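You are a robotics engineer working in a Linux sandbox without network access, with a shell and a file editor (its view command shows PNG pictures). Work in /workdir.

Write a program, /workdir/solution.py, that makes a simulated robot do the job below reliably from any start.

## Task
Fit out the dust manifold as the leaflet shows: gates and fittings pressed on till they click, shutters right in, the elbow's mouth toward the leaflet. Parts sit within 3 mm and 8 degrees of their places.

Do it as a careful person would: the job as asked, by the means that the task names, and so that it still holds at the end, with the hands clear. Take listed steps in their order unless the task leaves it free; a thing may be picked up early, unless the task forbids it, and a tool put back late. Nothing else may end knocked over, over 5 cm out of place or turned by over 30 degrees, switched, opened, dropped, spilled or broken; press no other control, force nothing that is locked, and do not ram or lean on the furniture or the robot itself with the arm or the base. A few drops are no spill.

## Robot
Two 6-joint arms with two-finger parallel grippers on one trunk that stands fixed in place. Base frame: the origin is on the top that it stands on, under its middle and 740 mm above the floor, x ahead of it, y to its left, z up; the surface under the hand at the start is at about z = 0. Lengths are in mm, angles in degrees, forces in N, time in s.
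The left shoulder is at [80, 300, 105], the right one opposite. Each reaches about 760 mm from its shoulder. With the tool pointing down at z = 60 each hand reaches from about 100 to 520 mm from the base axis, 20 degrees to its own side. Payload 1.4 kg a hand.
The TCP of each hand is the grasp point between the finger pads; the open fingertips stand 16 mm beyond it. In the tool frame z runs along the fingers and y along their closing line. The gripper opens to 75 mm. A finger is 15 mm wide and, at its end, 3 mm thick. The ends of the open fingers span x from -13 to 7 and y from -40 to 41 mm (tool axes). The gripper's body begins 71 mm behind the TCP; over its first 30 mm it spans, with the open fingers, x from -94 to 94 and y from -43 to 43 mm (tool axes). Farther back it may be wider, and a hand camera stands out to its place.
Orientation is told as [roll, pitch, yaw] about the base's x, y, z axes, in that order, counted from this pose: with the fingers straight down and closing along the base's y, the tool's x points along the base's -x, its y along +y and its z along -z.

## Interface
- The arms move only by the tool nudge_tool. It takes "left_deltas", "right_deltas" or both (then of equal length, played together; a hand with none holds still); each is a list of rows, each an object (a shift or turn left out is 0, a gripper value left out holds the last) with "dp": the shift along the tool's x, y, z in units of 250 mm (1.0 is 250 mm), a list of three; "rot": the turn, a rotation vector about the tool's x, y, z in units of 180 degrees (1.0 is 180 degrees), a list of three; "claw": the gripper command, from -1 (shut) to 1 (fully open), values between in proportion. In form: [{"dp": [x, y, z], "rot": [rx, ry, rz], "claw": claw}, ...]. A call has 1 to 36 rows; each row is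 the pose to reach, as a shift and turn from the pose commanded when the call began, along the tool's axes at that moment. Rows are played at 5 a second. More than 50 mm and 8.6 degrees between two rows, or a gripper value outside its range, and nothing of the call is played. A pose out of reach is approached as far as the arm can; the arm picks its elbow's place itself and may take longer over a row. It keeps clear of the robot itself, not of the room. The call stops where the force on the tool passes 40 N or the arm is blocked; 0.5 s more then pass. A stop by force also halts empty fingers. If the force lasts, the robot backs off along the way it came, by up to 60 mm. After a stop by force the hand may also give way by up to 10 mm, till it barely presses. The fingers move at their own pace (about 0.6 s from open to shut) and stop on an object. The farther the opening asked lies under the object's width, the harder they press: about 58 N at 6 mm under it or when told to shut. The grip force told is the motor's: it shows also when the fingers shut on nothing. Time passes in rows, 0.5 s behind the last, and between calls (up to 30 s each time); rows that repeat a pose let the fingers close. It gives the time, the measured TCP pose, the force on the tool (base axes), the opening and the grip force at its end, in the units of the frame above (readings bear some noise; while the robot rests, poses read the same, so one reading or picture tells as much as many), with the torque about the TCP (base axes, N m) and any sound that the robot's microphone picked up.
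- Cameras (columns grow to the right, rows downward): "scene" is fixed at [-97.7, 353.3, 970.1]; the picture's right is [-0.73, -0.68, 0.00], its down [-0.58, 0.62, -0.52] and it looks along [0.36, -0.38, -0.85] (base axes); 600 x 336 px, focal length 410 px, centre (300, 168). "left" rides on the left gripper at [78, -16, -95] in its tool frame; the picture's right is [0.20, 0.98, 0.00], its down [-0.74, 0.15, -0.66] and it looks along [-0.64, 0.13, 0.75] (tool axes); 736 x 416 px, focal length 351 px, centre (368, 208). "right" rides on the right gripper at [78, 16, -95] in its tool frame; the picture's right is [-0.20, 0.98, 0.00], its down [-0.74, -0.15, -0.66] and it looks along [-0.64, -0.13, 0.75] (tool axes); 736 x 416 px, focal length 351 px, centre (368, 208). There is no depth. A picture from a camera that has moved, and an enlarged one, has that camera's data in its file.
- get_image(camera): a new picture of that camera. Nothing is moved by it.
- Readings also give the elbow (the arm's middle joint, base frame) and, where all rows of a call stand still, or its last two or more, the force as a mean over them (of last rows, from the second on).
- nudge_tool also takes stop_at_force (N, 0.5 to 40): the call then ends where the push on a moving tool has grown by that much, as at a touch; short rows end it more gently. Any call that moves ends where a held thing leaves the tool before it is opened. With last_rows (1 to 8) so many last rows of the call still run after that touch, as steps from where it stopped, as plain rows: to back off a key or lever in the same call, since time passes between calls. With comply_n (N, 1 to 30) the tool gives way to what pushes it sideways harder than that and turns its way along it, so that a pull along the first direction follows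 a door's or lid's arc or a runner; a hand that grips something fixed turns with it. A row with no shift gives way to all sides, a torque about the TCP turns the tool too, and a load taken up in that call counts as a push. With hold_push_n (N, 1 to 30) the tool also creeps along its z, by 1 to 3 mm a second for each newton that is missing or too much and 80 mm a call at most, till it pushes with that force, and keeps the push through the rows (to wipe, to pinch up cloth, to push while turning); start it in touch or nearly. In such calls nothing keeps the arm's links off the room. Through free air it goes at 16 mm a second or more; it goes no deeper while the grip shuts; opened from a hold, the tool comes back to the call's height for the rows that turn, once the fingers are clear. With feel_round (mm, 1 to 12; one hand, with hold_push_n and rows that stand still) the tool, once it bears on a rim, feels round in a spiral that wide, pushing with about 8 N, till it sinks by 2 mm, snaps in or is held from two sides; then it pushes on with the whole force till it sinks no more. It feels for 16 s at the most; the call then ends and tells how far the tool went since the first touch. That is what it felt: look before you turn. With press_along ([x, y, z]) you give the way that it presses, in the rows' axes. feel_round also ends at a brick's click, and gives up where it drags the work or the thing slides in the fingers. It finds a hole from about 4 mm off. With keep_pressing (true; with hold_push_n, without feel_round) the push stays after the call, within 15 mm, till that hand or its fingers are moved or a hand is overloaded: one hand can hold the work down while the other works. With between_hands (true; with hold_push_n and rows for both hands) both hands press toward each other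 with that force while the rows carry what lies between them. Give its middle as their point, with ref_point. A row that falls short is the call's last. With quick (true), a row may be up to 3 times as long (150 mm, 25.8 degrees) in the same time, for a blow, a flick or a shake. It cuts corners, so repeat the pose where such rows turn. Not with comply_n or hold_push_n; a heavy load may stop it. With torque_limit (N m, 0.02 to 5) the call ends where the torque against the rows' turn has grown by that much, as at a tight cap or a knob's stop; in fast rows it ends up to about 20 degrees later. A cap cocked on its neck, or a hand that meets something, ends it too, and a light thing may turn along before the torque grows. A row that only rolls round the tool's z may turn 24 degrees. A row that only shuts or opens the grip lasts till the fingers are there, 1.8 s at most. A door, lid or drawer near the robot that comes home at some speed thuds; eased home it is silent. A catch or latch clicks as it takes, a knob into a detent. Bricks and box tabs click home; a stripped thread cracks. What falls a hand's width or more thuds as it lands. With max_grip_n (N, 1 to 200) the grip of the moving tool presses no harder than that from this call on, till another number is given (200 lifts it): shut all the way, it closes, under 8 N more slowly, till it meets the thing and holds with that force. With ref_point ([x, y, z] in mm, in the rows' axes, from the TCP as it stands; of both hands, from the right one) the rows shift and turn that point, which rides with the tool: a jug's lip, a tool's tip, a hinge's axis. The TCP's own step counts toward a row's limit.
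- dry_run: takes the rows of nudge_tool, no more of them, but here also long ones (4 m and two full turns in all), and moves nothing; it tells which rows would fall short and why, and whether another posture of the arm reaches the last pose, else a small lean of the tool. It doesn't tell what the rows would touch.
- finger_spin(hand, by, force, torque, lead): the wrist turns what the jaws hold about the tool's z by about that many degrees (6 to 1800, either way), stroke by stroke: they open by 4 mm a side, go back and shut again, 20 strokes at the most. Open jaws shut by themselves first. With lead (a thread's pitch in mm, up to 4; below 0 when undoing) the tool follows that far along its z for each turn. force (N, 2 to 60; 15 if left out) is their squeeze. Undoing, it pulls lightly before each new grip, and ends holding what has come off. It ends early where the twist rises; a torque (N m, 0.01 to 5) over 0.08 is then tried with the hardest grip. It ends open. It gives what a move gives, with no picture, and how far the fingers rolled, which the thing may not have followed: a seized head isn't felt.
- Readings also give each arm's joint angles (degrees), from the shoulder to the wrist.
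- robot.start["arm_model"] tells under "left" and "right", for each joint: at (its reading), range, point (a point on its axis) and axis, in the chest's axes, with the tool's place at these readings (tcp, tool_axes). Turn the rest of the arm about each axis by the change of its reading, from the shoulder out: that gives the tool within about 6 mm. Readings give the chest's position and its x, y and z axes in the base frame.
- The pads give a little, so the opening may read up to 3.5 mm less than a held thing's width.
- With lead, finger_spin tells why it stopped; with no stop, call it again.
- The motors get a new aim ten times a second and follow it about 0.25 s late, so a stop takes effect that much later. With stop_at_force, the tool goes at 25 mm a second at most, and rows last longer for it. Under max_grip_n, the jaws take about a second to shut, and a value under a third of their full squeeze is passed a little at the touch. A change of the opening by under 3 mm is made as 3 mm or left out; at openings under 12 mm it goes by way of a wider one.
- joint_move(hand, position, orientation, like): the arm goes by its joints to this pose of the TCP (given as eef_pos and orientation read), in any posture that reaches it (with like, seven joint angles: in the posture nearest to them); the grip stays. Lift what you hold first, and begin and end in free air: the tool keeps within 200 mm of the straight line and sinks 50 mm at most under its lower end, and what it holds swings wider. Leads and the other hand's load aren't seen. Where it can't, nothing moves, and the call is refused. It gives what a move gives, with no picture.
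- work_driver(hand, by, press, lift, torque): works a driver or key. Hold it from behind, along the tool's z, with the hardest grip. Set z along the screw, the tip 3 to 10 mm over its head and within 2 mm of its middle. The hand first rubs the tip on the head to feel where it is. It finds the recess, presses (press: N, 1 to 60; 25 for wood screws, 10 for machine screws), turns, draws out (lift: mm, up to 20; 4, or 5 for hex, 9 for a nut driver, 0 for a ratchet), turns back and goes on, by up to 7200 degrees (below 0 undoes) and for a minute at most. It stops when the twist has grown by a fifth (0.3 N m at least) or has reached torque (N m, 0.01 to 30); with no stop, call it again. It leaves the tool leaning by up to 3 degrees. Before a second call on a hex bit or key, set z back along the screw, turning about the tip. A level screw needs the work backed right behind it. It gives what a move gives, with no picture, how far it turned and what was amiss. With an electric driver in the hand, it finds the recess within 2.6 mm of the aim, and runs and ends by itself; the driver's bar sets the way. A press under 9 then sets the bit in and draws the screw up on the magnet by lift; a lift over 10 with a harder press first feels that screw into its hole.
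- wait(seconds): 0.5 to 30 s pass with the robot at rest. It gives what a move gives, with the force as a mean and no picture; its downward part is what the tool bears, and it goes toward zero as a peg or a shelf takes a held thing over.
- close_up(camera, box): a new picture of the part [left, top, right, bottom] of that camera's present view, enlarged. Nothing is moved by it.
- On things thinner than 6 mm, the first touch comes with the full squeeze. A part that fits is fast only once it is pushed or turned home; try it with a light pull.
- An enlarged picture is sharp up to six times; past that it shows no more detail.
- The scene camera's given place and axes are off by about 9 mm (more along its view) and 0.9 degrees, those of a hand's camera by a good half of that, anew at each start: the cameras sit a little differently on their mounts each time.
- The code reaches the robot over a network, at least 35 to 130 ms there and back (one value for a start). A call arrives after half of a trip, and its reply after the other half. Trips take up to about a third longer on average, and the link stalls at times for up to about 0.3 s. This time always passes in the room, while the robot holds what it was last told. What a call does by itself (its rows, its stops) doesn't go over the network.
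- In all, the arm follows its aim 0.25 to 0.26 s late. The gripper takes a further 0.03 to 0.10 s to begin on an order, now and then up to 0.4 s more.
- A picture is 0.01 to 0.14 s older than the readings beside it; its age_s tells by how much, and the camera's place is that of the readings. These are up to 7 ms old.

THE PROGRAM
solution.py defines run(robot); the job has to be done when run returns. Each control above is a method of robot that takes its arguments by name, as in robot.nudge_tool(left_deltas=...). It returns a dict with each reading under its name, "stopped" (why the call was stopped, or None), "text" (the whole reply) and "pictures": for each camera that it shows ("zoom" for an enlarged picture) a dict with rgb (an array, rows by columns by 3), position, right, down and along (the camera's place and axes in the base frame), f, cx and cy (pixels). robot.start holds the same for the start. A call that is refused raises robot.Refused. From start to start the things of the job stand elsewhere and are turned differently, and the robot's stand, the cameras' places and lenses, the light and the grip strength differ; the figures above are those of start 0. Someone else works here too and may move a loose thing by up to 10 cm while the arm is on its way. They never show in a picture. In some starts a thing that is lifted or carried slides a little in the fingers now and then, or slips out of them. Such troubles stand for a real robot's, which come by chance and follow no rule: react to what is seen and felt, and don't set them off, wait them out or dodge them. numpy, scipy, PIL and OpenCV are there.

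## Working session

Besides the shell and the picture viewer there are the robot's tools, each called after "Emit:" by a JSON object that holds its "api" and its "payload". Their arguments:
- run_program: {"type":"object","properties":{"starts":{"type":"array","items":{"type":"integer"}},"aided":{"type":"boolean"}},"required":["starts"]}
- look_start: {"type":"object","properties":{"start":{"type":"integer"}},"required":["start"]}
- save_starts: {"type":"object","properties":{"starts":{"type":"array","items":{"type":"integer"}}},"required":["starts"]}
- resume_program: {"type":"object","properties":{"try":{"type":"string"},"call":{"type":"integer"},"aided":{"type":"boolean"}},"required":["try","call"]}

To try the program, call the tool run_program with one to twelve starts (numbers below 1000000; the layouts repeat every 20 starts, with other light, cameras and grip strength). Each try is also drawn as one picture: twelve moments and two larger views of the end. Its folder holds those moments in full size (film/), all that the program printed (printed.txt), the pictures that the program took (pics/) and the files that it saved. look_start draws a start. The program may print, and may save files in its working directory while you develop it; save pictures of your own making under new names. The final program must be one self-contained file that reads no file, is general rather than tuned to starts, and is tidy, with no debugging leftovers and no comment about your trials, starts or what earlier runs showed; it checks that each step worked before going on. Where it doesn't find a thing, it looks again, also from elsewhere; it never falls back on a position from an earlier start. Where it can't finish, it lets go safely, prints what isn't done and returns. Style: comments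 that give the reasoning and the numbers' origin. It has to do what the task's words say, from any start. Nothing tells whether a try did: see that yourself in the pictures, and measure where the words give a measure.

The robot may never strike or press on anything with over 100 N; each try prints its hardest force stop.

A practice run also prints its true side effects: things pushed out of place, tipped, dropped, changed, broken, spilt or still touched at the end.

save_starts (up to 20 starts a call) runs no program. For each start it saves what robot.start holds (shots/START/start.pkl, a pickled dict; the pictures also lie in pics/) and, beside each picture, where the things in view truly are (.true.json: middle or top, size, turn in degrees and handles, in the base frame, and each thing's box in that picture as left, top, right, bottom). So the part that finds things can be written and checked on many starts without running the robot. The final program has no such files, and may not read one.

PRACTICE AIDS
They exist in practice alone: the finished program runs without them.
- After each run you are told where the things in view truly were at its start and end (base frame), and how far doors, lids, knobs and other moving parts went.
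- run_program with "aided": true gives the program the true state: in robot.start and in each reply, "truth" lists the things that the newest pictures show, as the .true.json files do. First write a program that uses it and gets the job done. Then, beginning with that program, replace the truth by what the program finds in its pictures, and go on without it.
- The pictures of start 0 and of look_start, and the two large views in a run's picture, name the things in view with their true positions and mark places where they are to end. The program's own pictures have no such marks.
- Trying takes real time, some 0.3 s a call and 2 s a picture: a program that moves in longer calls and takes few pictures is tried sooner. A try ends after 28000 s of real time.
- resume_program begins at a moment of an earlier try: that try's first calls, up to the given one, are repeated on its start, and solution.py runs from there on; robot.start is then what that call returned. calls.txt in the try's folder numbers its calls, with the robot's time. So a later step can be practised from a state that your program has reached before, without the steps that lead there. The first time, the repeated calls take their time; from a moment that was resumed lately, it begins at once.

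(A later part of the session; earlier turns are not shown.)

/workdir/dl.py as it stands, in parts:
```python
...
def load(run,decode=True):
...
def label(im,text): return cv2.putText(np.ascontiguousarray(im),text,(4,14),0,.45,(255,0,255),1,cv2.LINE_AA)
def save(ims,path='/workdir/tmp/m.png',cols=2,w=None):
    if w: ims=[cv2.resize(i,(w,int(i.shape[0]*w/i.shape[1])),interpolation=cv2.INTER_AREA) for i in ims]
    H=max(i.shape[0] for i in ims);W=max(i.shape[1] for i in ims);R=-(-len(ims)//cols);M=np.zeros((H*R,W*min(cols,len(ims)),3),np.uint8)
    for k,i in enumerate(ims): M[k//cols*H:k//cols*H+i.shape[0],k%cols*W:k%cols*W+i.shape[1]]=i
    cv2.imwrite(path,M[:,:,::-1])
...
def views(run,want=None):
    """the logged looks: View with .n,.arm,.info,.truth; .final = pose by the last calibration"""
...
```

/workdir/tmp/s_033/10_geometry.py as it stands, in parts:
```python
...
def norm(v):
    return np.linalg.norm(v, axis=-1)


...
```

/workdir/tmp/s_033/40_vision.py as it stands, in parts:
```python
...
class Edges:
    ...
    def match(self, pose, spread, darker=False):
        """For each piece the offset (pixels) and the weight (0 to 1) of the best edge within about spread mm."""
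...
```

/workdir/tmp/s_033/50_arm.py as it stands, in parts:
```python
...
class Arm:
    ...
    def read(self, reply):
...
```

View /workdir/tmp/m.png

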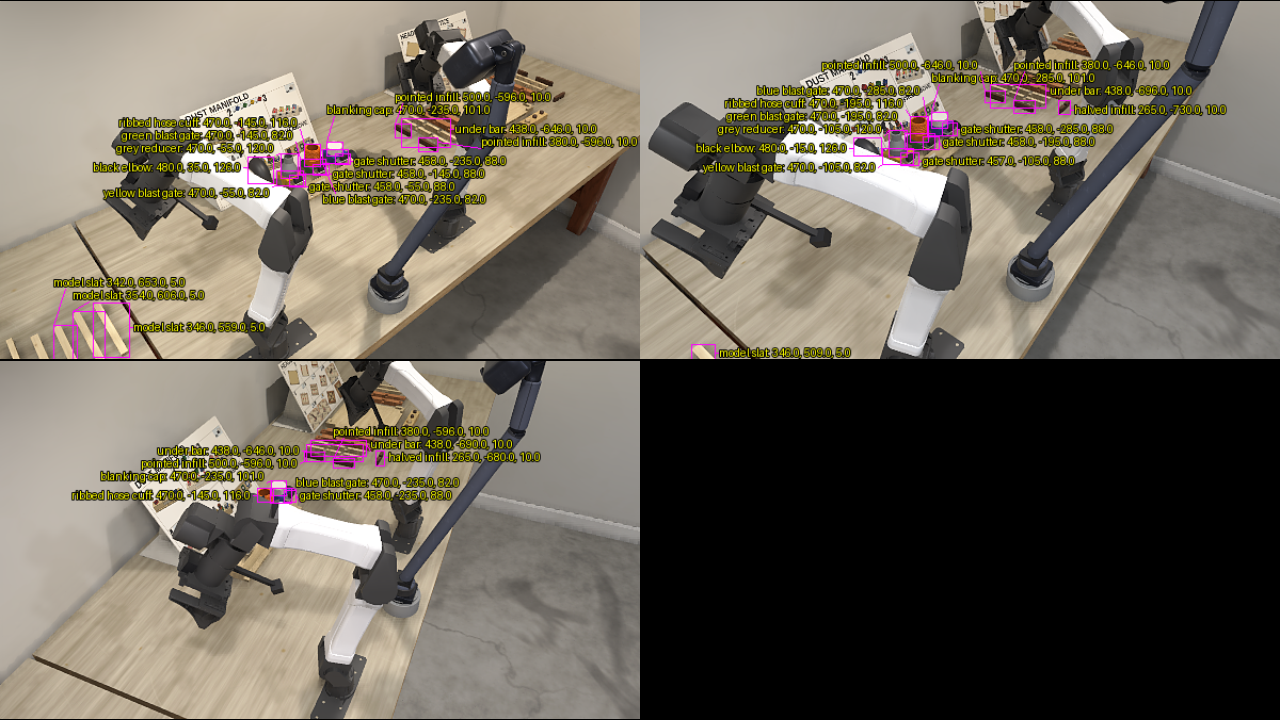

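```bash
cd /workdir && export OMP_NUM_THREADS=1 OPENBLAS_NUM_THREADS=1 && cat dl.py | head -40; cat > tmp/t110.py <<'E'
exec(open('/workdir/dl.py').read())
for run in sys.argv[1:]:
    last={}
    for n,name,kw,r in load(run,False):
        for t in r.get('truth',[]):
            if t['centre'][2]>60 and any(w in t['name'] for w in('gate','reducer','elbow','cuff','cap')):
                last[(t['name'],round(t['centre'][1]/45))]=(n,t['centre'],t.get('yaw',t.get('turn')))
    N=n
    print(run,N,[(k[0][:8],v[0],[int(c) for c in v[1]]) for k,v in last.items() if v[0]>N-110])
E
python3 tmp/t110.py 033_start49 033_start52 033_start54; awk '/== grey reducer right lean 142/{f=1} f&&c++<22' runs/033_start76/debug.txt | cut -c1-200; grep -A14 "== grey reducer" runs/033_start36/debug.txt | cut -c1-200 | head -70
```

```text
# development: load the library and helpers
import glob,pickle,time,os,sys,json
for f in sorted(glob.glob('/workdir/s/*.py')): exec(compile(open(f).read(),f,'exec'))
np.set_printoptions(precision=2,suppress=True,linewidth=170)
def load(run,decode=True):
    f=(glob.glob(f'/workdir/runs/{run}/log.pkl') or sorted(glob.glob(f'/workdir/runs/{run}*/log.pkl')))[0];out=[]
    with open(f,'rb') as h:
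        while True:
            try: e=pickle.load(h)
            except EOFError: break
            if decode:
              for p in e[3].get('pictures',{}).values(): p['rgb']=cv2.imdecode(np.frombuffer(p['rgb'],np.uint8),1)
            out.append(e)
    return out
def draw(view,items,k=1,flip=True):
    im=cv2.resize(np.clip(view.image,0,255).astype(np.uint8),None,fx=k,fy=k,interpolation=cv2.INTER_CUBIC)
    for n,it in enumerate(items):
        m,P=it[:2];col=it[2] if len(it)>2 else (255,0,255)
        e=Edges(view,m,P,[(a[0],a[1]) for j,a in enumerate(items) if j!=n] if len(items)<4 else (),most=3000)
        for u in (e.place(P)[0]+.5)*k-.5 if len(e.at) else []: cv2.circle(im,tuple(np.round(u*16).astype(int).tolist()),10,col,-1,cv2.LINE_AA,4)
    return np.ascontiguousarray(im[::-1,::-1]) if flip else im
def label(im,text): return cv2.putText(np.ascontiguousarray(im),text,(4,14),0,.45,(255,0,255),1,cv2.LINE_AA)
def save(ims,path='/workdir/tmp/m.png',cols=2,w=None):
    if w: ims=[cv2.resize(i,(w,int(i.shape[0]*w/i.shape[1])),interpolation=cv2.INTER_AREA) for i in ims]
    H=max(i.shape[0] for i in ims);W=max(i.shape[1] for i in ims);R=-(-len(ims)//cols);M=np.zeros((H*R,W*min(cols,len(ims)),3),np.uint8)
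    for k,i in enumerate(ims): M[k//cols*H:k//cols*H+i.shape[0],k%cols*W:k%cols*W+i.shape[1]]=i
    cv2.imwrite(path,M[:,:,::-1])
def euler(T): return np.r_[T[:3,3],Rotation.from_matrix(T[:3,:3]).as_euler('xyz',degrees=True)]
def views(run,want=None):
    """the logged looks: View with .n,.arm,.info,.truth; .final = pose by the last calibration"""
    L=load(run,False);out=[];cal=([e[2] for e in L if e[1]=='note:calib'] or [None])[-1];phase='cal'
    for n,name,kw,r in L:
        if 'pictures' in r and name in('get_image','close_up'): pic=r['pictures'].get('zoom') or r['pictures'][kw['camera']];truth=r.get('truth')
        if name=='note:search': phase='search'
        if name=="note:look" and (want is None or n in want):
            pic=dict(pic,rgb=cv2.imdecode(np.frombuffer(pic["rgb"],np.uint8),1))
            v=View(pic,kw['camera']);side=1 if kw['arm']=='left' else -1;v.blank(gripper_skins(side,kw['opening']),kw['tool'])
            v.n,v.arm,v.info,v.truth,v.side,v.phase,v.rgb=n,kw['arm'],kw,truth,side,phase,pic['rgb'];v.manifold=cal and cal['manifold'];out.append(v)
    return out
def calviews(run):
033_start49 793 [('blue bla', 793, [470, -235, 82]), ('yellow b', 793, [470, -55, 82]), ('green bl', 793, [470, -145, 82]), ('red blas', 793, [470, 35, 82]), ('gate shu', 793, [458, -235, 88]), ('gate shu', 793, [458, -145, 88]), ('gate shu', 793, [458, -55, 88]), ('gate shu', 793, [458, 35, 88]), ('blanking', 793, [470, -235, 101]), ('ribbed h', 793, [470, -145, 116]), ('grey red', 787, [470, -55, 120]), ('black el', 793, [480, 35, 126]), ('black el', 729, [166, -120, 62]), ('black el', 755, [277, -55, 69]), ('black el', 756, [246, 6, 109])]
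033_start52 747 [('blue bla', 747, [470, -285, 82]), ('yellow b', 747, [470, -105, 82]), ('red blas', 747, [470, -15, 82]), ('green bl', 747, [470, -195, 82]), ('gate shu', 747, [458, -195, 88]), ('gate shu', 747, [458, -285, 88]), ('gate shu', 747, [457, -105, 88]), ('gate shu', 738, [458, -15, 88]), ('ribbed h', 747, [470, -195, 116]), ('blanking', 747, [470, -285, 101]), ('grey red', 747, [470, -105, 120]), ('black el', 652, [565, 110, 85]), ('black el', 683, [263, 154, 125]), ('black el', 684, [210, -145, 160]), ('black el', 710, [277, -551, 102]), ('black el', 747, [480, -15, 126])]
033_start54 726 [('green bl', 726, [470, -145, 82]), ('blue bla', 726, [470, -235, 82]), ('red blas', 726, [470, 35, 82]), ('yellow b', 726, [470, -55, 82]), ('gate shu', 726, [458, -55, 88]), ('gate shu', 726, [458, -235, 88]), ('gate shu', 726, [458, -145, 88]), ('gate shu', 726, [458, 35, 88]), ('blanking', 726, [470, -235, 101]), ('ribbed h', 726, [470, -145, 116]), ('grey red', 726, [470, -55, 120]), ('black el', 689, [242, -6, 103]), ('black el', 664, [307, -85, 69]), ('black el', 726, [480, 35, 126])]
== grey reducer right lean 142 width 53 to None [ 287.3   183.63   28.61  180.     76.   -129.05] from [ 677.41 -563.63   25.74 -179.89   76.97  112.67]
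[739] refind grey reducer [-1.17  2.53  3.04  0.52  0.14  0.9 ] 0.57 0.48 388 [99, 98]
[741] refind grey reducer [ 2.84 -0.15  0.66  0.17  0.09  0.08] 0.60 0.53 391 [112, 112]
   run [ 1.53 -0.61  2.26  0.77 -0.64 -0.6 ] lag [-0.59  2.07 -2.23  1.06  1.15  0.72]
   run [ 0.95 -0.18  0.5  -0.36  0.15 -0.05] lag [-0.48  2.44 -2.98  1.48  0.74  1.02]
  width 50.7 53 grip off [ 0.84 -0.66 -0.33 -0.24  0.16  0.27]
[747] SETBACK the right arm was stopped: stopped in row 5 (right hand): the held thing left the tool; the commanded pose is now the measured one
[751] checkpoint step
  [808] big lag [ 0.81  1.46 -3.13  1.38  0.04 -0.53] at [ 51.8   45.58  47.29  55.51 -30.18 106.06]
  [809] big lag [ 0.55 -1.26 -3.17  3.21  1.54 -0.4 ] at [ 51.8   41.21  47.29  57.68 -28.44 108.2 ]
[820] SETBACK no way is found to take the grey reducer
[822] checkpoint step
[897] SETBACK no way is found to take the grey reducer
[897] checkpoint step
[951] SETBACK no way is found to take the grey reducer
[951] checkpoint step
[1004] SETBACK no way is found to take the grey reducer
[1004] checkpoint step
[1067] SETBACK no way is found to take the grey reducer
[1067] checkpoint step
[1112] SETBACK no way is found to take the grey reducer
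[1112] checkpoint step
== grey reducer right lean 146 width 53 to None [ 248.62  120.44   28.61 -180.     76.   -118.42] from [ 674.97 -560.4    28.13 -179.74   76.3   113.59]
[707] refind grey reducer [ 1.07 -0.83  2.35  0.15 -0.01  0.39] 0.53 0.50 386 [108, 108]
[709] refind grey reducer [ 1.47 -0.25  0.32  0.05  0.07 -0.13] 0.65 0.55 388 [119, 119]
   run [ 0.28  1.14 -1.59 -0.24  0.29 -0.13] lag [-0.36  2.1  -2.12  1.07  0.48  0.82]
   run [-0.67  0.24  0.42 -0.09  0.03  0.01] lag [-0.39  1.81 -1.68  0.89  0.52  0.87]
  width 50.5 53 grip off [-0.01  0.13  0.83 -0.04  0.04  0.08]
[716] in hand [-0.89 -1.21  0.31  0.14  0.2   0.34] 0.66 0.60 351 114 50.5
[721] in hand [ 1.47  0.11  1.03 -0.81  4.36  0.35] 0.71 0.59 353 113 50.5
  put down -3 [ 0.73  4.72  4.53  1.3  -0.27  0.17] lag [-0.48  1.46  1.11 -0.18  0.17  1.29] [-0.6  0.1  2.8]
[729] refind grey reducer [ 3.53 -0.71 -0.62  0.15 -0.    2.27] 0.54 0.52 389 [104, 104]
[729] checkpoint step
== grey reducer left lean 65 width 49 to None [ 350.44 -158.91    0.      0.      0.    -21.08] from [ 253.95  123.89   32.45  179.71   76.14 -116.42]
[736] refind grey reducer [-6.73 -7.41 -3.51 -1.53  0.69 -0.68] 0.53 0.55 159 [52, 52, 52]
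[738] refind grey reducer [ 0.61  0.26  0.37 -0.03 -0.03  0.04] 0.63 0.65 292 [113, 93, 113]
   run [-0.29  0.72  0.51 -0.1   0.29  0.07] lag [-0.44  0.97  0.6  -0.72 -1.16  0.63]
  width 47.0 49 grip off [ 0.08 -0.63  0.65  0.12 -0.22  0.2 ]
[743] in hand [-1.06  0.17 -0.03 -0.19 -0.87  0.35] 0.63 0.68 267 109 47.0
[747] in hand [ 0.16 -0.07  1.72  0.1   3.31 -0.3 ] 0.74 0.66 272 114 47.0
  put down -9 [ 2.73 -3.64 -0.72 -0.71 -1.25  0.04] lag [-0.36  1.81  1.13 -0.67  0.18 -0.62] [ 0.7 -0.4  2.4]
[756] refind grey reducer [ 1.07 -0.03  1.73  0.14  0.22  4.28] 0.61 0.58 210 [85, 80]
[756] checkpoint step
== grey reducer right lean 22 width 49 to yellow [ 491.07 -180.57   89.1     0.      0.     33.45] from [ 354.11 -162.52    1.01    0.06    0.25  -16.8 ]
[763] refind grey reducer [ 5.16  3.9  -0.52  0.11 -0.12  0.4 ] 0.60 0.57 220 [77, 77, 76]
   run [-1.16 -1.87  0.59 -0.02  0.46  0.4 ] lag [-0.64  0.84  0.66 -0.48  0.85  0.72]
   run [ 0.06 -0.65 -0.8   0.01  0.2   0.08] lag [-0.75  0.98  0.71 -0.62  0.92  1.08]
[769] refind grey reducer [ 0.65  0.77  0.2  -0.07 -0.19  0.04] 0.62 0.53 205 [68, 68]
   run [ 0.28  0.27 -0.1  -0.61 -0.23  1.24] lag [-0.49  1.08  0.71 -0.85  0.48  0.06]
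  width 48.7 49 grip off [-0.08 -0.51 -0.06  0.1   0.51  1.3 ]
[774] in hand [-0.14 -0.13 -0.16  0.11  0.61  0.  ] 0.68 0.62 172 70 48.7
[775] SETBACK the right arm was stopped: stopped in row 5 (right hand): the held thing left the tool; the commanded pose is now the measured one
[778] checkpoint step
== grey reducer right lean 135 width 53 to None [ 326.68   43.17   28.61  180.     76.   -111.66] from [ 408.31 -317.3    29.92  179.95   75.83 -111.81]
[791] refind grey reducer [ 0.85 -4.53  0.46 -0.01  0.19  0.24] 0.42 0.48 379 [100, 101]
[793] refind grey reducer [ 0.38  1.07 -0.6  -0.18  0.11  0.46] 0.53 0.52 373 [115, 115]
   run [-0.31  1.36 -0.53  0.06  0.11  0.02] lag [ 0.46  0.82  0.71 -0.69 -0.62 -0.77]
  width 51.3 53 grip off [ 0.49 -1.28 -0.63  0.12 -0.03 -0.05]
[798] in hand [-0.15  0.82  0.06  0.1  -0.24  0.35] 0.62 0.62 361 122 51.3
[802] in hand [ 2.05  0.02  1.73  0.27  2.03 -0.35] 0.69 0.60 362 122 50.5
  put down -3 [ 2.83  3.9   3.99  0.52 -0.9   0.16] lag [ 0.34  1.4   1.65 -1.12 -0.25  0.78] [ 0.  -0.7  4.1]
[810] refind grey reducer [ 16.19 -14.34   9.9    0.48  -0.16  -0.15] 0.25 0.24 385 [-11, 31]
[810] SETBACK the grey reducer is not where it was
[810] checkpoint step
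== grey reducer left lean -56 width 49 to None [235.63  96.44   0.     0.     0.    49.18] from [385.2   41.76  28.77 179.81  77.18 -85.45]
[817] refind grey reducer [-8.86 -8.43 -1.1  -0.62 -0.25 -2.81] 0.61 0.57 232 [7, 80]
   run [-3.39 -0.76 -2.88 -0.17  1.31  0.46] lag [-0.68  0.87  0.74 -0.91  0.84 -0.71]
   run [ 0.7  -1.1   1.83 -0.32 -0.25 -0.09] lag [-0.64  0.72  0.62 -1.16  0.7   0.74]
[823] refind grey reducer [-0.24 -0.86 -0.46 -0.2  -0.02 -0.11] 0.65 0.62 223 [86, 86]
   run [-0.92  0.47 -1.08 -0.07  0.57  0.69] lag [-0.56  0.94 -0.99 -1.46  0.77 -0.1 ]
  width 47.6 49 grip off [-0.87  1.44  0.01  0.11 -0.23  0.86]
[828] in hand [ 2.55  0.04  0.29 -0.38  0.66 -0.53] 0.72 0.68 185 77 47.6
[832] in hand [ 0.01 -0.01 -0.08  0.03 -0.01 -0.01] 0.57 0.62 185 65 47.6
  put down -9 [ 2.46 -0.98 -4.5   0.49 -1.05 -0.55] lag [ 0.54  1.01  1.03 -1.49 -1.99 -0.62] [-0.4 -0.3  3. ]
[840] refind grey reducer [4.62 2.52 7.33 0.58 0.09 0.07] 0.46 0.59 193 [63, 63]
[840] checkpoint step
== grey reducer right lean 22 width 49 to yellow [ 491.07 -180.57   89.1     0.      0.      3.45] from [242.66  98.31   2.83   0.45  -0.38  49.25]
[847] refind grey reducer [-0.42  4.73  1.53  0.37  0.88 -1.9 ] 0.52 0.48 220 [62, 62, 61]
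[849] refind grey reducer [ 0.3   0.77  0.79 -0.32  0.01  0.22] 0.57 0.50 208 [64, 64]
   run [ 0.81  0.41  2.94  0.17 -0.37  0.2 ] lag [ 0.44  1.2   0.52 -0.58  0.66 -0.72]
   run [-1.25 -0.33 -1.57 -0.26  0.1  -0.07] lag [ 0.55  1.42  0.62 -0.56  0.6  -0.96]
   run [-0.19 -1.35 -0.47 -0.09  0.04  0.22] lag [ 0.47  1.22  0.93 -0.64  0.72 -0.68]
  width 47.3 49 grip off [-1.33  0.46  0.05  0.08 -0.1   0.2 ]
[858] in hand [ 0.03 -0.22 -1.12 -0.24 -0.15  0.09] 0.62 0.62 173 69 47.3
[863] in hand [-0.05  0.01  0.18 -0.01 -0.01 -0.02] 0.74 0.67 98 45 47.3
[863] host [ 0.26  1.85  0.02  0.13 -0.03 -0.07] 0.69 0.59 206
   part from seat [-1.18 -3.48 32.12 -0.29  0.95  0.3 ]
   run [ 0.42 -0.7   0.93 -0.18  0.02  0.19] lag [ 0.52 -1.69  0.64 -0.69 -0.72 -0.64]
   run [ 0.26  0.66 -3.47 -0.13  0.06 -0.15] lag [ 0.64 -1.64  1.36 -1.37 -0.89 -0.9 ]
   run [-0.36 -0.76  0.99 -0.14 -0.1  -0.19] lag [ 0.61 -1.84  1.28 -1.18 -1.05 -0.95]
   run [-0.49 -0.66  0.33 -0.03  0.06 -0.11] lag [ 0.56 -1.87  1.29 -1.08 -1.04 -0.97]
```

```bash
cd /workdir && export OMP_NUM_THREADS=1 OPENBLAS_NUM_THREADS=1 && ls runs | grep -E "^0(2[5-9]|3)" | tr '\n' ' '; cat > tmp/t111.py <<'E'
exec(open('/workdir/dl.py').read())
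import re
key={'gate':'blast','shutter':'shutter','cap':'cap','cuff':'cuff','reducer':'reducer','elbow':'elbow'}
rows=[]
for run in sys.argv[1:]:
    run=os.path.basename(run)
    txt=open(f'/workdir/runs/{run}/debug.txt').read().split('\n');ev=[];mv=None
    for l in txt:
        m=re.match(r'== (\w+) (\w+) (left|right) lean (\S+) width (\S+) to (\w+)',l)
        if m: mv=m.groups()
        m=re.match(r'\[(\d+)\] SETBACK.*row (\d+).*left the tool',l)
        if m: ev.append((int(m[1]),int(m[2]),mv))
    if not ev: continue
    L=load(run,False)
    for n0,row,mv in ev:
        r=[e[3] for e in L if e[0]==n0 and not e[1].startswith('note')][0];p=np.array(r[mv[2]+'_eef_pos'])
        def mine(t): return key[mv[1]] in t['name'] and (mv[1]!='gate' or mv[0] in t['name'])
        before=[t['centre'] for e in L if e[0]<n0 for t in e[3].get('truth',[]) if mine(t)]
        after=None
        for e in L:
            if e[0]>n0+2:
                c=[np.array(t['centre']) for t in e[3].get('truth',[]) if mine(t) and (t['centre'][2]<70) and not (mv[1]=='shutter' and any(norm(np.array(t['centre'])-b)<2 for b in before))]
                if c: after=min(c,key=lambda c:norm(c-p));break
        d=None if after is None else after-p
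        rows.append((mv[1],mv[4],mv[3],run[:3]+'_'+run[9:],row,p.round(),None if d is None else d[:2].round(),-1 if d is None else round(norm(d[:2]))))
for r in sorted(rows,key=lambda r:r[:2]+(r[-1],)): print(*r)
E
python3 tmp/t111.py runs/028_* runs/031_* runs/032_* runs/033_*
```

```text
025_start59 026_start59 027_start13 027_start15 027_start16 027_start17 027_start42 027_start44 027_start46 027_start56 027_start58 027_start59 028_start18 028_start19 028_start27 028_start29 028_start30 028_start31 028_start33 028_start34 028_start38 028_start39 028_start47 028_start76 029_start19 030_start19 031_start13 031_start15 031_start36 031_start53 031_start55 031_start57 031_start62 031_start64 031_start66 031_start76 031_start79 031_start96 032_start64 033_start13 033_start15 033_start36 033_start48 033_start49 033_start51 033_start52 033_start54 033_start60 033_start61 033_start66 033_start76 cap 49 22 031_96 5 [ 293. -449.   54.] [ -2. -16.] 16
cap 49 -22 031_36 18 [ 363. -198.  125.] [ -6. 141.] 142
cuff 49 30 028_39 5 [489. 431.  52.] [-0.  6.] 6
cuff 49 22 033_13 5 [ 320. -123.  128.] [ 42. -41.] 59
cuff 49 22 033_13 7 [ 401. -130.  144.] [-83.   1.] 83
elbow 45.0 99 031_15 6 [512. 387. 187.] [-15.  16.] 22
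elbow 45.0 -56 031_15 7 [275. 178.  73.] [53. 31.] 62
elbow 49.0 22 028_47 13 [364. 192. 111.] [-12. -26.] 28
elbow 49.0 -52 033_54 7 [210. -42.  69.] [ 77. -38.] 86
elbow 49.0 -52 031_96 10 [158.  76.  73.] [-76. -44.] 88
elbow 49.0 37 031_15 7 [311. 142. 125.] [  56. -124.] 136
elbow 49.0 22 031_66 6 [268. 104. 116.] [  81. -111.] 137
elbow 66.2 60 031_96 5 [257. 133.  64.] [-4.  3.] 5
elbow 66.2 -64 031_13 5 [290.   4.  70.] [ 14. -20.] 24
elbow 66.2 133 033_61 14 [258. 127. 103.] [-26.  -3.] 26
elbow 66.2 64 033_61 9 [316. -48.  78.] [-0. 34.] 34
elbow 66.2 133 033_51 8 [345. 338.  74.] [70. 64.] 95
elbow 66.2 -60 031_13 6 [220. -29.  62.] [94. 43.] 104
elbow 66.2 64 028_39 12 [330. 251. 109.] [ 98. 112.] 149
gate 56 22 033_51 5 [299. 166.  64.] [-0. -1.] 1
gate 56 22 033_76 10 [ 334. -311.  112.] [-14.  -1.] 14
gate 56 30 031_79 11 [306. 169.  63.] [-15.  -9.] 18
gate 56 22 031_96 8 [ 305. -160.   90.] [-36. -39.] 53
gate 56 22 028_33 5 [321.  13. 110.] [36. 46.] 58
gate 56 58 028_33 9 [296. 142.  95.] [  12. -131.] 132
gate 56 22 028_33 5 [319. 132. 110.] [148.  35.] 152
gate 56 22 031_76 6 [ 212. -407.   81.] [  18. -233.] 233
gate 60 26 033_36 3 [279. -13.  57.] [-1.  3.] 3
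gate 60 -82 028_33 5 [308.  14.  74.] [ 6. -3.] 7
gate 60 26 033_66 5 [447. 324.  67.] [12. -2.] 12
gate 60 42 028_47 5 [ 394. -134.  131.] [-32. -14.] 35
gate 60 26 028_33 20 [222.  72.  98.] [ 22. -33.] 40
gate 60 26 031_66 10 [275. 214.  78.] [71. 34.] 79
reducer 28 135 028_31 10 [ 339. -127.   50.] [ 40. -41.] 57
reducer 28 82 031_76 4 [262. 152.  88.] [ 84. -10.] 84
reducer 49 30 033_61 5 [270. -32.  58.] [8. 2.] 8
reducer 49 22 033_51 5 [265.  18.  62.] [10.  8.] 13
reducer 49 22 032_64 6 [368.  -4. 141.] [-36.  86.] 93
reducer 49 -104 031_36 5 [ 466. -522.   70.] [106.  30.] 110
reducer 49 150 031_96 12 [263. -33. 106.] [102. -72.] 125
reducer 49 22 033_36 5 [ 344. -183.  115.] [  45. -129.] 136
reducer 53 142 031_96 8 [505. -92. 215.] [33. 34.] 47
reducer 53 142 033_76 5 [ 631. -595.    8.] [130. -47.] 138
reducer 53 142 031_36 6 [ 647. -542.  232.] [-188.   29.] 190
shutter 12.0 30 031_96 6 [ 287. -418.   62.] [-6. 35.] 35
shutter 12.0 12 033_36 9 [ 304. -501.   53.] [15. 34.] 37
shutter 25.6 22 028_18 5 [348.  93. 105.] [-11.  -2.] 11
shutter 25.6 22 028_18 5 [368. -84. 106.] [14. -4.] 15
shutter 25.6 12 031_76 5 [168.   4.  66.] [-13.  11.] 17
shutter 25.6 22 031_36 4 [ 361. -376.   98.] [19. -6.] 20
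shutter 25.6 22 028_47 6 [ 304. -206.   80.] [-18.  15.] 23
shutter 25.6 22 033_66 5 [289.  40.  57.] [-1. 32.] 32
shutter 25.6 22 028_39 16 [346. -89. 106.] [34. -2.] 34
shutter 25.6 22 033_13 5 [ 247. -136.   62.] [34. -1.] 34
shutter 25.6 22 033_54 3 [351. -57. 106.] [35.  6.] 35
shutter 25.6 30 028_39 5 [ 346. -100.   58.] [36. 11.] 37
shutter 25.6 22 033_15 5 [276. -39.  70.] [38. 16.] 41
shutter 25.6 22 033_51 5 [238.  63.  64.] [42.  4.] 42
shutter 25.6 30 031_53 5 [ 202. -416.   58.] [39. 22.] 45
shutter 25.6 22 033_76 5 [ 294. -596.   57.] [-22. -44.] 49
shutter 25.6 22 031_36 5 [309. -13.  58.] [ 4. 53.] 53
shutter 25.6 22 031_76 9 [ 201. -124.   66.] [51. 78.] 93
shutter 25.6 22 031_76 9 [ 317. -129.   78.] [-12.  96.] 96
shutter 25.6 22 033_36 7 [ 241. -451.   69.] [  21. -118.] 120
```

```bash
cd /workdir && export OMP_NUM_THREADS=1 OPENBLAS_NUM_THREADS=1 && cat > tmp/t112.py <<'E'
exec(open('/workdir/dl.py').read())
L=load('033_start76',False);hits=[]
for n,name,kw,r in L:
    if n>740 and name in('get_image','close_up'):
        for t in r.get('truth',[]):
            if 'reducer' in t['name']: hits.append((n,t['centre'],t.get('box')))
print(len(hits),hits[:8])
ns=[h[0] for h in hits if h[0]>747][:3]
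V=views('033_start76',set(ns))
im=cv2.imread(sorted(glob.glob('/workdir/runs/033_start76/film/*'))[-1])[:,:,::-1]
save([label(v.rgb,str(v.n)) for v in V]+[np.ascontiguousarray(im)],w=640)
E
python3 tmp/t112.py
```

```text
430 [(741, [635.0, -623.0, 21.0], None), (755, [761.0, -642.0, 20.0], None), (759, [761.0, -642.0, 20.0], None), (762, [761.0, -642.0, 20.0], None), (766, [761.0, -642.0, 20.0], None), (769, [761.0, -642.0, 20.0], None), (773, [761.0, -642.0, 20.0], None), (779, [761.0, -642.0, 20.0], None)]
```

View /workdir/tmp/m.png

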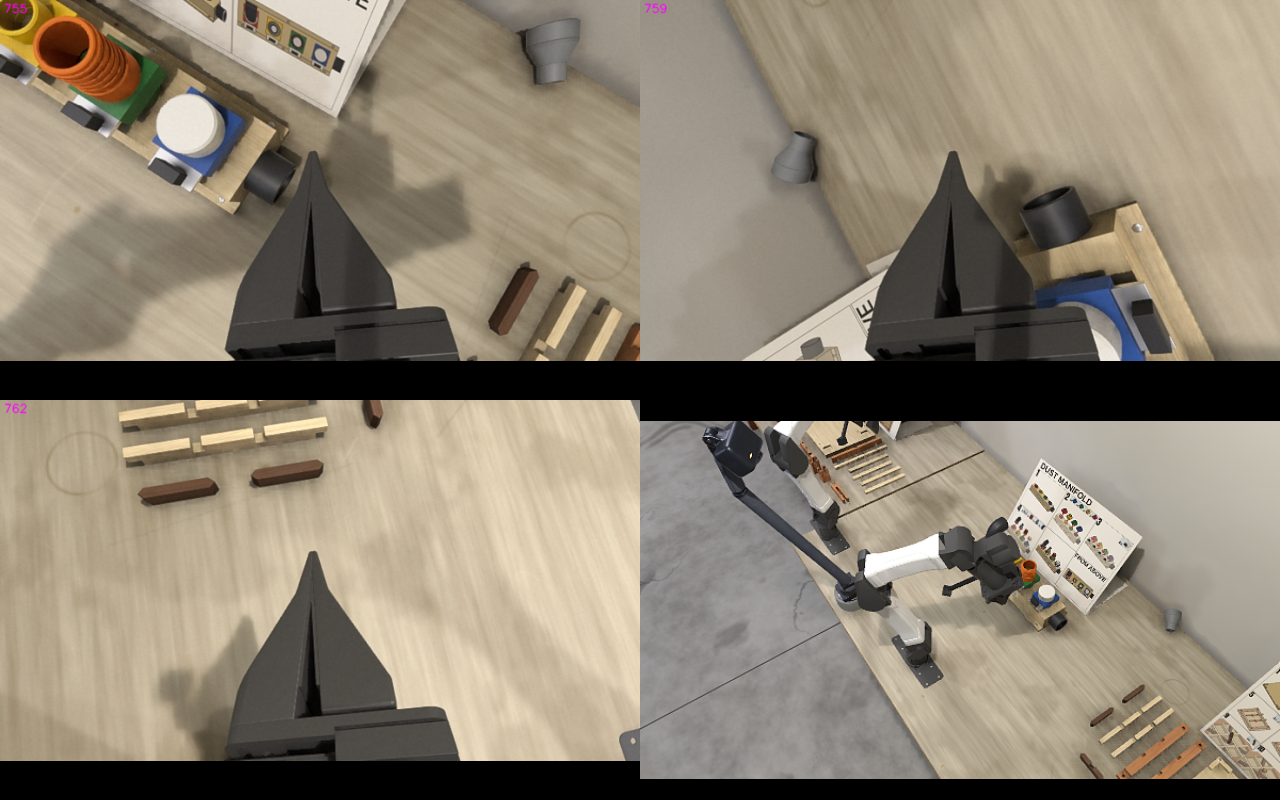

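```bash
cd /workdir && grep -n -B28 -A22 "^\[35[0-9]\] checkpoint" runs/033_start48/debug.txt | cut -c1-185 | head -75
```

```text
144-  entered [-52.33   0.64  -1.68   0.21   0.46  -0.26] F [-3.6  2.3  0.2] lag [ 0.76  1.1  -1.34 -1.61 -0.32 -0.85]
145-  entered [-45.02  -0.32  -0.37  -0.16  -1.13   0.3 ] F [-1.7  1.5 -2.2] lag [-0.06  0.64 -1.45 -0.29  2.16  0.81]
146-  pushed 29 0 [-28.95  -0.59  -0.54  -0.23  -0.14   0.06] F [-1.2  0.  -2.7] lag [ 0.59  0.94 -1.28 -0.34  0.56 -0.68] 
147-  pushed 13 0 [-13.42   0.36  -0.91  -0.23  -0.09  -0.13] F [-2.5  1.9 -2.8] lag [ 0.6   1.19 -1.64 -0.24  0.61 -0.54] 
148-  pushed 0 0 [-4.92  0.82 -0.72  0.15  0.78 -0.24] F [-2.6 -0.5 -1.6] lag [ 0.89  1.14 -1.36 -1.38  0.79 -0.76] 
149-  pushed 0 1 [ 0.13  0.49 -1.21  0.03 -0.06 -0.21] F [-2.5  0.6 -1.7] lag [-0.11  0.93 -1.29 -0.49  2.07 -0.44] 
150-[321] checkpoint step
151-== steel shutter right lean 22 width 25.6 to green [ 377.22 -135.26   78.5     0.      0.      1.67] from [ 299.7  -351.34   -2.03   -0.24   -1.78  -40.36]
152-[326] refind steel shutter [ 4.98 -0.62 -1.98  0.58  1.01 -1.07] 0.39 0.55 139 [41, 19, 41]
153-[328] refind steel shutter [-0.03  0.21  0.74 -0.18  0.34 -0.03] 0.41 0.58 148 [47, 47, 47]
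154-   run [-1.24 -2.47  0.19 -0.33 -0.05  0.03] lag [-0.84  0.31  1.04 -0.83  0.74  1.24]
155-   run [-0.04 -0.58  0.04 -0.16  0.26  0.74] lag [-0.81  0.54  0.85 -0.75  0.84  0.09]
156-  width 25.5 25.6 grip off [ 0.32  0.07 -0.14  0.01 -0.08  0.8 ]
157-[335] in hand [-2.2  -0.55 -0.07  0.18  0.24  0.61] 0.51 0.63 90 34 25.5
158-[339] in hand [-0.1  -0.14  0.11  0.05 -0.2   0.19] 0.51 0.63 67 25 25.5
159-[339] host [ 0.61 -0.51 -1.94  0.05  0.06  0.24] 0.68 0.55 153
160-   part from seat [-76.7   -0.88   2.49  -0.18  -0.46  -0.12]
161-   run [ 2.13  1.53  1.66  0.05 -0.34  0.12] lag [-0.47  0.77 -1.66 -0.83  0.48  0.92]
162-   run [ 0.32 -1.44 -0.98 -0.13  0.02 -0.1 ] lag [-0.62  0.71 -1.38 -0.94  0.45  1.  ]
163-   run [ 0.57  0.47 -0.13  0.26  0.23  0.03] lag [-0.81  0.89 -1.65 -0.84  0.84  1.1 ]
164-[348] in hand [ 0.02  0.02 -0.05 -0.06  0.07 -0.01] 0.49 0.60 86 30 24.8
165-[348] host [ 0.36  0.14 -0.33  0.   -0.08  0.08] 0.65 0.56 137
166-   part from seat [-61.96  -0.4    0.4   -0.21  -0.07  -0.07]
167-  entered [-47.46   0.11  -0.64   0.26   0.33  -0.15] F [-2.  -1.3 -1.3] lag [-0.57  0.69 -1.4  -1.01  0.4   1.16]
168-  entered [-47.46   0.11  -0.64   0.26   0.33  -0.15] F [-2.  -1.3 -1.3] lag [-0.57  0.69 -1.4  -1.01  0.4   1.16]
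169-  pushed 31 0 [-26.22  -0.68  -1.18   0.29  -0.33  -0.17] F [-2.8 -1.2 -1.5] lag [-0.5   0.34 -1.54 -1.86 -0.52  0.85] 
170-  pushed 10 0 [-7.02 -0.5  -0.77  0.26  0.21  0.12] F [-1.1 -0.3 -2.4] lag [-0.49  0.41 -1.32 -0.84 -0.32  0.67] 
171-  pushed 0 0 [ 0.97 -0.78 -0.13 -0.19  0.84 -0.09] F [-3.2  0.2 -2.4] lag [-0.61  0.25 -0.8  -1.94 -1.67  0.96] pop
172:[356] checkpoint step
173-== green gate right lean 22 width 56 to green [ 426.7  -133.82   57.2     0.      0.      1.67] from [ 426.7  -133.82   57.2     0.      0.      1.67]
174-[359] refind green gate [ 0.8  -1.54 -3.21  0.01  0.2   0.47] 0.63 0.40 321 [71, 71]
175-[361] refind green gate [-0.05  1.16  0.47 -0.14 -0.35  0.13] 0.58 0.44 314 [79, 79]
176-   run [-0.86  0.63 -0.66 -0.31  0.04  0.6 ] lag [-0.45  1.1   0.96 -0.85  0.44  0.65]
177-  width 56.0 56 grip off [-1.03 -0.68 -0.29 -0.06 -0.05  0.67]
178-  pressed again 12 [ 0.54  0.1   0.86  0.02 -0.17  0.07] F [-0.6  1.2 18.5] 
179-  pressed again 19 [-0.75 -0.53 -0.29 -0.16 -0.05  0.11] F [-0.9  2.9 25.7] 
180-  pressed again 25 [-1.33 -0.89 -4.15 -0.5   0.51  0.05] F [-0.4  2.5 29.7] 
181-  pressed again 31 [-1.39 -1.08 -4.14 -0.39 -0.34  0.09] F [ 2.8  4.4 28.7] 
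182-  pressed again 36 [-1.15 -1.4  -3.6  -0.64  0.98  0.19] F [-1.5  0.1 34.5] 
183-[373] checkpoint step
184-== steel shutter left lean 30 width 12.0 to None [ 283.05 -106.33    0.      0.      0.   -108.96] from [ 214.52 -171.38    2.22    0.53    0.87  173.41]
185-[380] refind steel shutter [-5.7   6.73  1.25 -0.8   0.67 -1.15] 0.53 0.58 142 [40, 51, 51]
186-   run [-2.08 -0.81 -0.4   0.04  0.46 -0.44] lag [-0.35  1.11 -0.98 -1.13 -0.95  0.63]
187-   run [-0.4  -2.26  0.58 -0.28 -0.35 -0.26] lag [-0.5   1.14 -1.09 -1.45 -0.67  0.53]
188-[386] refind steel shutter [ 0.03  0.24  0.67  0.13  0.26 -0.77] 0.48 0.55 141 [46, 32, 46]
189-   run [ 0.13  1.93 -2.03  0.42  0.4   0.09] lag [-0.36  1.53 -0.99 -1.03  0.39  0.58]
190-   run [ 0.55 -2.68  1.82 -0.65 -0.37  0.44] lag [-0.5   1.3  -0.87 -1.84  0.78  1.01]
191-   run [-1.14  0.83  0.27 -0.01 -0.04 -0.23] lag [-0.46  1.1  -0.57 -1.73  0.67  0.78]
192-  width 11.5 12.0 grip off [-0.54  1.24  0.62 -0.09  0.   -0.22]
193-[395] in hand [ 1.2   0.37 -0.24  0.59  1.08 -0.55] 0.64 0.66 113 50 11.5
194-[399] in hand [ 0.02  0.08  0.17 -0.32 -0.09 -0.2 ] 0.55 0.64 111 44 11.2
```

```bash
cd /workdir && awk '/== orange cuff/{f=1} f&&c++<62' runs/033_start76/debug.txt | cut -c1-185 | grep -v "^   run"; grep -l "pop" runs/0{27,28,31,33}_*/printed.txt
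```

```text
== orange cuff right lean 22 width 49 to green [ 497.51 -269.     89.1     0.      0.    -86.32] from [126.18 145.24   1.57  -0.37  -0.6    3.56]
[545] refind orange cuff [ 1.78  1.56  5.95  1.1   1.32 -1.5 ] 0.55 0.46 259 [178, 179, 135]
[547] refind orange cuff [ 0.61  1.95  0.22 -0.1  -0.07  0.27] 0.65 0.54 282 [217, 120, 220]
  width 48.3 49 grip off [ 0.02 -0.21  0.23  0.04 -0.12 -0.17]
[552] in hand [-2.98  0.06 -1.37  0.39  0.91  0.01] 0.51 0.56 318 161 48.3
[555] in hand [ 0.19 -0.06 -0.38  0.02 -0.55 -0.01] 0.75 0.61 276 122 48.3
[555] host [ 1.06 -0.95 -1.06 -0.08  0.08  0.25] 0.74 0.60 243
   part from seat [ 2.41 -2.42 36.06 -0.   -0.49 -0.81]
[560] in hand [ 0.69  0.14 -1.26  0.21 -0.85 -0.15] 0.77 0.59 287 139 48.0
[560] host [-0.44  0.88 -1.18 -0.01 -0.    0.11] 0.76 0.56 171
   part from seat [ 0.86 -1.14 24.76  0.59 -0.51  1.43]
  entered [-0.91  0.59  5.14  0.31 -0.16 -0.04] F [ 2.3  0.3 -0.3] lag [-0.63 -1.69  1.19 -1.09  0.88  1.18]
  entered [-0.91  0.59  5.14  0.31 -0.16 -0.04] F [ 2.3  0.3 -0.3] lag [-0.63 -1.69  1.19 -1.09  0.88  1.18]
  pressed 12 [-0.1   0.84  4.82  0.5  -0.14  0.29] F [-1.3 -0.4 17.4] lag [-0.51  5.    4.09  1.77  0.61  0.81] 
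  pressed 19 [ 0.34 -0.93  0.42 -0.25 -0.08  0.09] F [ 0.   2.5 24.5] lag [-0.46  6.63  5.25  3.58  0.48 -0.91] snap
[567] checkpoint step
== orange cuff right lean 22 width 49 to green [ 497.51 -269.     89.1     0.      0.      3.68] from [ 497.51 -269.     89.1     0.      0.      3.68]
[570] refind orange cuff [-0.16 -0.8   1.53  0.15  0.47  0.87] 0.66 0.46 259 [191, 178]
[572] refind orange cuff [ 0.88  1.18 -0.27 -0.21 -0.34  0.54] 0.66 0.54 282 [223, 218]
  width 48.3 49 grip off [-0.87  0.62 -0.5  -0.3  -0.27  0.25]
  pressed again 12 [-0.09 -0.24  0.29  0.01 -0.72 -0.03] F [ 2.3 -0.1 11.3] 
  pressed again 19 [-0.72 -0.36  1.52 -0.07  0.09 -0.16] F [-1.7  1.6 20.5] snap
  pressed again 25 [-2.62 -0.81 -3.32 -0.12  0.64 -0.19] F [-2.  1. 31.] snap
  pressed again 31 [-0.56  0.58 -2.59 -0.21  1.32 -0.05] F [-0.3  1.2  0.8] snap
  pressed again 36 [-3.02 -0.93 -3.25 -0.25 -0.1  -0.26] F [ 2.2 -0.4 37. ] snap
[588] checkpoint step
== white cap right lean -12 width 49 to None [ 357.68 -495.53    0.      0.      0.    -36.65] from [  89.23 -468.22    4.88   -0.04    0.04   -0.44]
[593] refind white cap [ 2.38  1.95 -0.74 -0.8   0.5   0.28] 0.59 0.45 188 [55, 55, 54]
[597] refind white cap [ 0.48 -1.78 -1.5  -0.24 -0.74  0.46] 0.59 0.51 206 [69, 69, 69]
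  width 48.3 49 grip off [-0.46 -0.66  0.82  0.23  0.34 -0.27]
[602] in hand [ 0.38 -0.32 -1.   -0.27  0.37 -0.06] 0.62 0.51 146 49 48.3
[605] in hand [-0.07 -0.04  0.19 -0.22  0.28 -0.01] 0.66 0.52 146 52 48.3
  put down -9 [ 0.29 -1.26 -0.39  0.14 -0.37 -0.43] lag [ 0.69  1.76  1.78 -2.12 -0.97 -0.61] [-2.3 -1.8  9.7]
[613] refind white cap [-1.1   2.41  0.11 -1.19  0.71  0.18] 0.58 0.46 188 [55, 55, 55]
[613] checkpoint step
== white cap right lean 22 width 49 to blue [ 503.28 -358.82   89.1     0.      0.     33.68] from [ 356.73 -494.62   -0.27   -1.37   -0.14  -36.46]
[618] refind white cap [ 0.39 -2.65  0.02 -0.3  -0.16  0.44] 0.36 0.34 188 [32, 32, 32]
[620] refind white cap [ 0.79 -0.5   0.   -0.01 -0.14  0.07] 0.51 0.43 194 [52, 52, 52]
  width 48.0 49 grip off [ 0.58  0.68  0.03 -0.08  0.35  0.73]
[625] in hand [-0.27 -0.23 -1.74  0.52  0.36 -0.18] 0.63 0.50 132 45 48.0
[629] in hand [ 0.16 -0.21 -0.1  -0.13 -0.32  0.09] 0.76 0.61 134 59 48.0
[629] host [ 1.17 -1.39 -1.12 -0.18  0.16  0.08] 0.56 0.53 258
   part from seat [-2.83  2.64 37.36 -0.09 -0.09 -0.15]
[640] in hand [ 0.04  0.06 -0.06 -0.06  0.03  0.06] 0.78 0.63 132 61 47.4
[640] host [-0.27  0.55 -0.97 -0.07  0.04 -0.04] 0.55 0.50 182
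   part from seat [-0.14 -0.15 22.69  0.08 -0.27  0.15]
  entered [-0.05 -1.45  5.54 -0.19 -0.2  -0.63] F [ 2.  -0.4  0.6] lag [-0.41 -1.66  1.25 -1.07 -0.61 -0.58]
  entered [-0.05 -1.45  5.54 -0.19 -0.2  -0.63] F [ 2.  -0.4  0.6] lag [-0.41 -1.66  1.25 -1.07 -0.61 -0.58]
  pressed 12 [ 0.95 -1.75  2.62 -0.6  -0.54  0.21] F [ 1.9 -1.4 10.8] lag [0.55 2.18 3.2  2.85 0.56 0.64] 
  pressed 19 [ 0.54 -1.23  3.49 -0.21  0.01  0.08] F [-2.7 -0.4 20.8] lag [ 0.5   6.75  3.75  5.13  0.75 -1.11] snap
[647] checkpoint step
runs/027_start17/printed.txt
runs/031_start64/printed.txt
runs/033_start48/printed.txt
runs/033_start76/printed.txt
```

```bash
cd /workdir && export OMP_NUM_THREADS=1 OPENBLAS_NUM_THREADS=1 && cat > tmp/t113.py <<'E'
exec(open('/workdir/dl.py').read())
run,word=sys.argv[1:3];last=None
for n,name,kw,r in load(run,False):
    if r.get('heard'): print(n,'heard',r['heard'],[ (h,r[h+'_eef_pos']) for h in('left','right') if h+'_deltas' in kw])
    for t in r.get('truth',[]):
        if word in t['name']:
            k={a:b for a,b in t.items() if a not in('name','box','size','box_px') and 'box' not in a and 'px' not in a}
            if k!=last and t['centre'][2]>70: print('   ',n,k)
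            last=k
E
python3 tmp/t113.py 033_start48 green | cut -c1-220; for r in 027_start17 031_start64; do grep -A1 pop runs/$r/printed.txt; grep -E "pop|pressed again" runs/$r/debug.txt | cut -c1-150; done
```

```text
150 heard snap [('right', [415.6, -62.9, 77.8])]
    166 {'centre': [444.0, -387.0, 129.0], 'yaw': -62.0, 'tilt': 10, 'foot_top_z': [98.0, 161.0]}
    167 {'centre': [325.0, -230.0, 105.0], 'yaw': -75.0, 'tilt': 1, 'foot_top_z': [80.0, 130.0]}
    168 {'centre': [416.0, -144.0, 116.0], 'yaw': -89.0, 'tilt': 1, 'foot_top_z': [91.0, 140.0]}
    169 {'centre': [417.0, -144.0, 117.0], 'yaw': -90.0, 'tilt': 0, 'foot_top_z': [93.0, 142.0]}
    171 {'centre': [416.0, -143.0, 109.0], 'yaw': -89.0, 'tilt': 0, 'foot_top_z': [85.0, 134.0]}
    172 {'centre': [416.0, -143.0, 108.0], 'yaw': -90.0, 'tilt': 0, 'foot_top_z': [84.0, 133.0]}
    173 {'centre': [416.0, -145.0, 116.0], 'yaw': -89.0, 'tilt': 1, 'foot_top_z': [91.0, 141.0]}
    174 {'centre': [418.0, -145.0, 100.0], 'yaw': -89.0, 'tilt': 0, 'foot_top_z': [76.0, 125.0]}
    175 {'centre': [416.0, -143.0, 118.0], 'yaw': -90.0, 'tilt': 2, 'foot_top_z': [93.0, 144.0]}
    176 {'centre': [417.0, -144.0, 102.0], 'yaw': -91.0, 'tilt': 0, 'foot_top_z': [77.0, 127.0]}
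    177 {'centre': [418.0, -145.0, 119.0], 'yaw': -89.0, 'tilt': 1, 'foot_top_z': [94.0, 144.0]}
    178 {'centre': [418.0, -144.0, 103.0], 'yaw': -90.0, 'tilt': 1, 'foot_top_z': [78.0, 128.0]}
    180 {'centre': [417.0, -143.0, 113.0], 'yaw': -89.0, 'tilt': 1, 'foot_top_z': [88.0, 138.0]}
    181 {'centre': [419.0, -145.0, 85.0], 'yaw': -89.0, 'tilt': 1, 'foot_top_z': [60.0, 110.0]}
    182 {'centre': [420.0, -145.0, 83.0], 'yaw': -90.0, 'tilt': 0, 'foot_top_z': [58.0, 107.0]}
    183 {'centre': [419.0, -145.0, 82.0], 'yaw': -90.0, 'tilt': 1, 'foot_top_z': [58.0, 107.0]}
184 heard snap [('right', [412.6, -149.6, 73.0])]
    184 {'centre': [420.0, -145.0, 82.0], 'yaw': -90.0, 'tilt': 0, 'foot_top_z': [57.0, 106.0]}
215 heard snap [('right', [415.5, 27.7, 72.8])]
283 heard snap [('right', [414.5, -236.3, 74.9])]
353 heard pop [('right', [375.7, -151.2, 99.6])]
    353 {'centre': [421.0, -146.0, 82.0], 'yaw': -90.0, 'tilt': 1, 'foot_top_z': [57.0, 107.0]}
354 heard snap [('right', [374.7, -149.9, 99.3])]
    354 {'centre': [421.0, -146.0, 82.0], 'yaw': -90.0, 'tilt': 0, 'foot_top_z': [57.0, 106.0]}
594 heard snap [('right', [415.8, -236.4, 105.0])]
657 heard snap [('right', [417.3, -152.2, 102.0])]
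729 heard snap [('left', [413.8, 29.5, 108.6])]
788 heard snap [('right', [416.4, -64.1, 103.7])]
  [390] heard: pop
The yellow gate has come off.
  pushed 32 1 [-28.66  -0.83   0.49   0.08  -0.76  -0.07] F [2.4 1.1 0.1] lag [-0.45 -1.93  0.55 -1.54 -0.01  0.36] pop
  pushed 13 0 [-10.8    0.37   1.14   0.01  -0.44  -0.28] F [-1.1 -0.4 -1. ] lag [-0.6   0.88 -1.03 -0.54  0.07  0.75] pop
  pushed 0 0 [ 0.69  0.5   1.   -0.12 -0.15 -0.31] F [-3.  -1.2  0.5] lag [-0.66  0.87 -0.88 -0.96  0.08  0.85] pop
  pressed again 12 [-0.83  0.56  0.86 -0.15 -0.14  0.18] F [-2.7  1.2 19.2] snap
  pressed again 19 [-2.33 -0.13 -0.56 -0.34  0.06  0.3 ] F [-1.3  1.5 25. ] snap
  pressed again 25 [-3.02 -0.46 -3.95 -0.65  0.39  0.31] F [ 0.3  2.6 31.5] snap
  pressed again 31 [-0.64 -0.54 -2.79  0.29 -1.54 -0.  ] F [1.1 1.6 3.9] snap
  pressed again 36 [-0.68 -0.54 -2.98 -0.06  0.28  0.03] F [-0.6  1.3  4.7] snap
  [385] heard: pop
The red gate has come off.
  pushed 6 1 [-1.22 -0.62  0.57 -0.34 -1.07  0.35] F [-1.3  0.7 -1.7] lag [-0.19  0.92 -1.74 -0.    1.44  0.58] pop
  pressed again 12 [-0.32 -2.06 -0.91 -0.27 -0.22 -0.28] F [-0.7 -3.7 19.1] snap
  pressed again 19 [-1.84 -1.85 -2.28 -0.09 -0.02 -0.33] F [-1.5 -2.6 22.5] snap
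  pressed again 25 [-2.93 -2.63 -6.55 -0.24 -1.11 -0.56] F [-2.4 -2.9 33.9] snap
  pressed again 31 [-2.86 -1.92 -6.48  0.05  1.43 -0.59] F [-3.3 -0.2 28.6] snap
  pressed again 36 [-2.69 -2.36 -6.66 -0.21  0.06 -0.67] F [ 0.8 -4.7 31.2] snap
```

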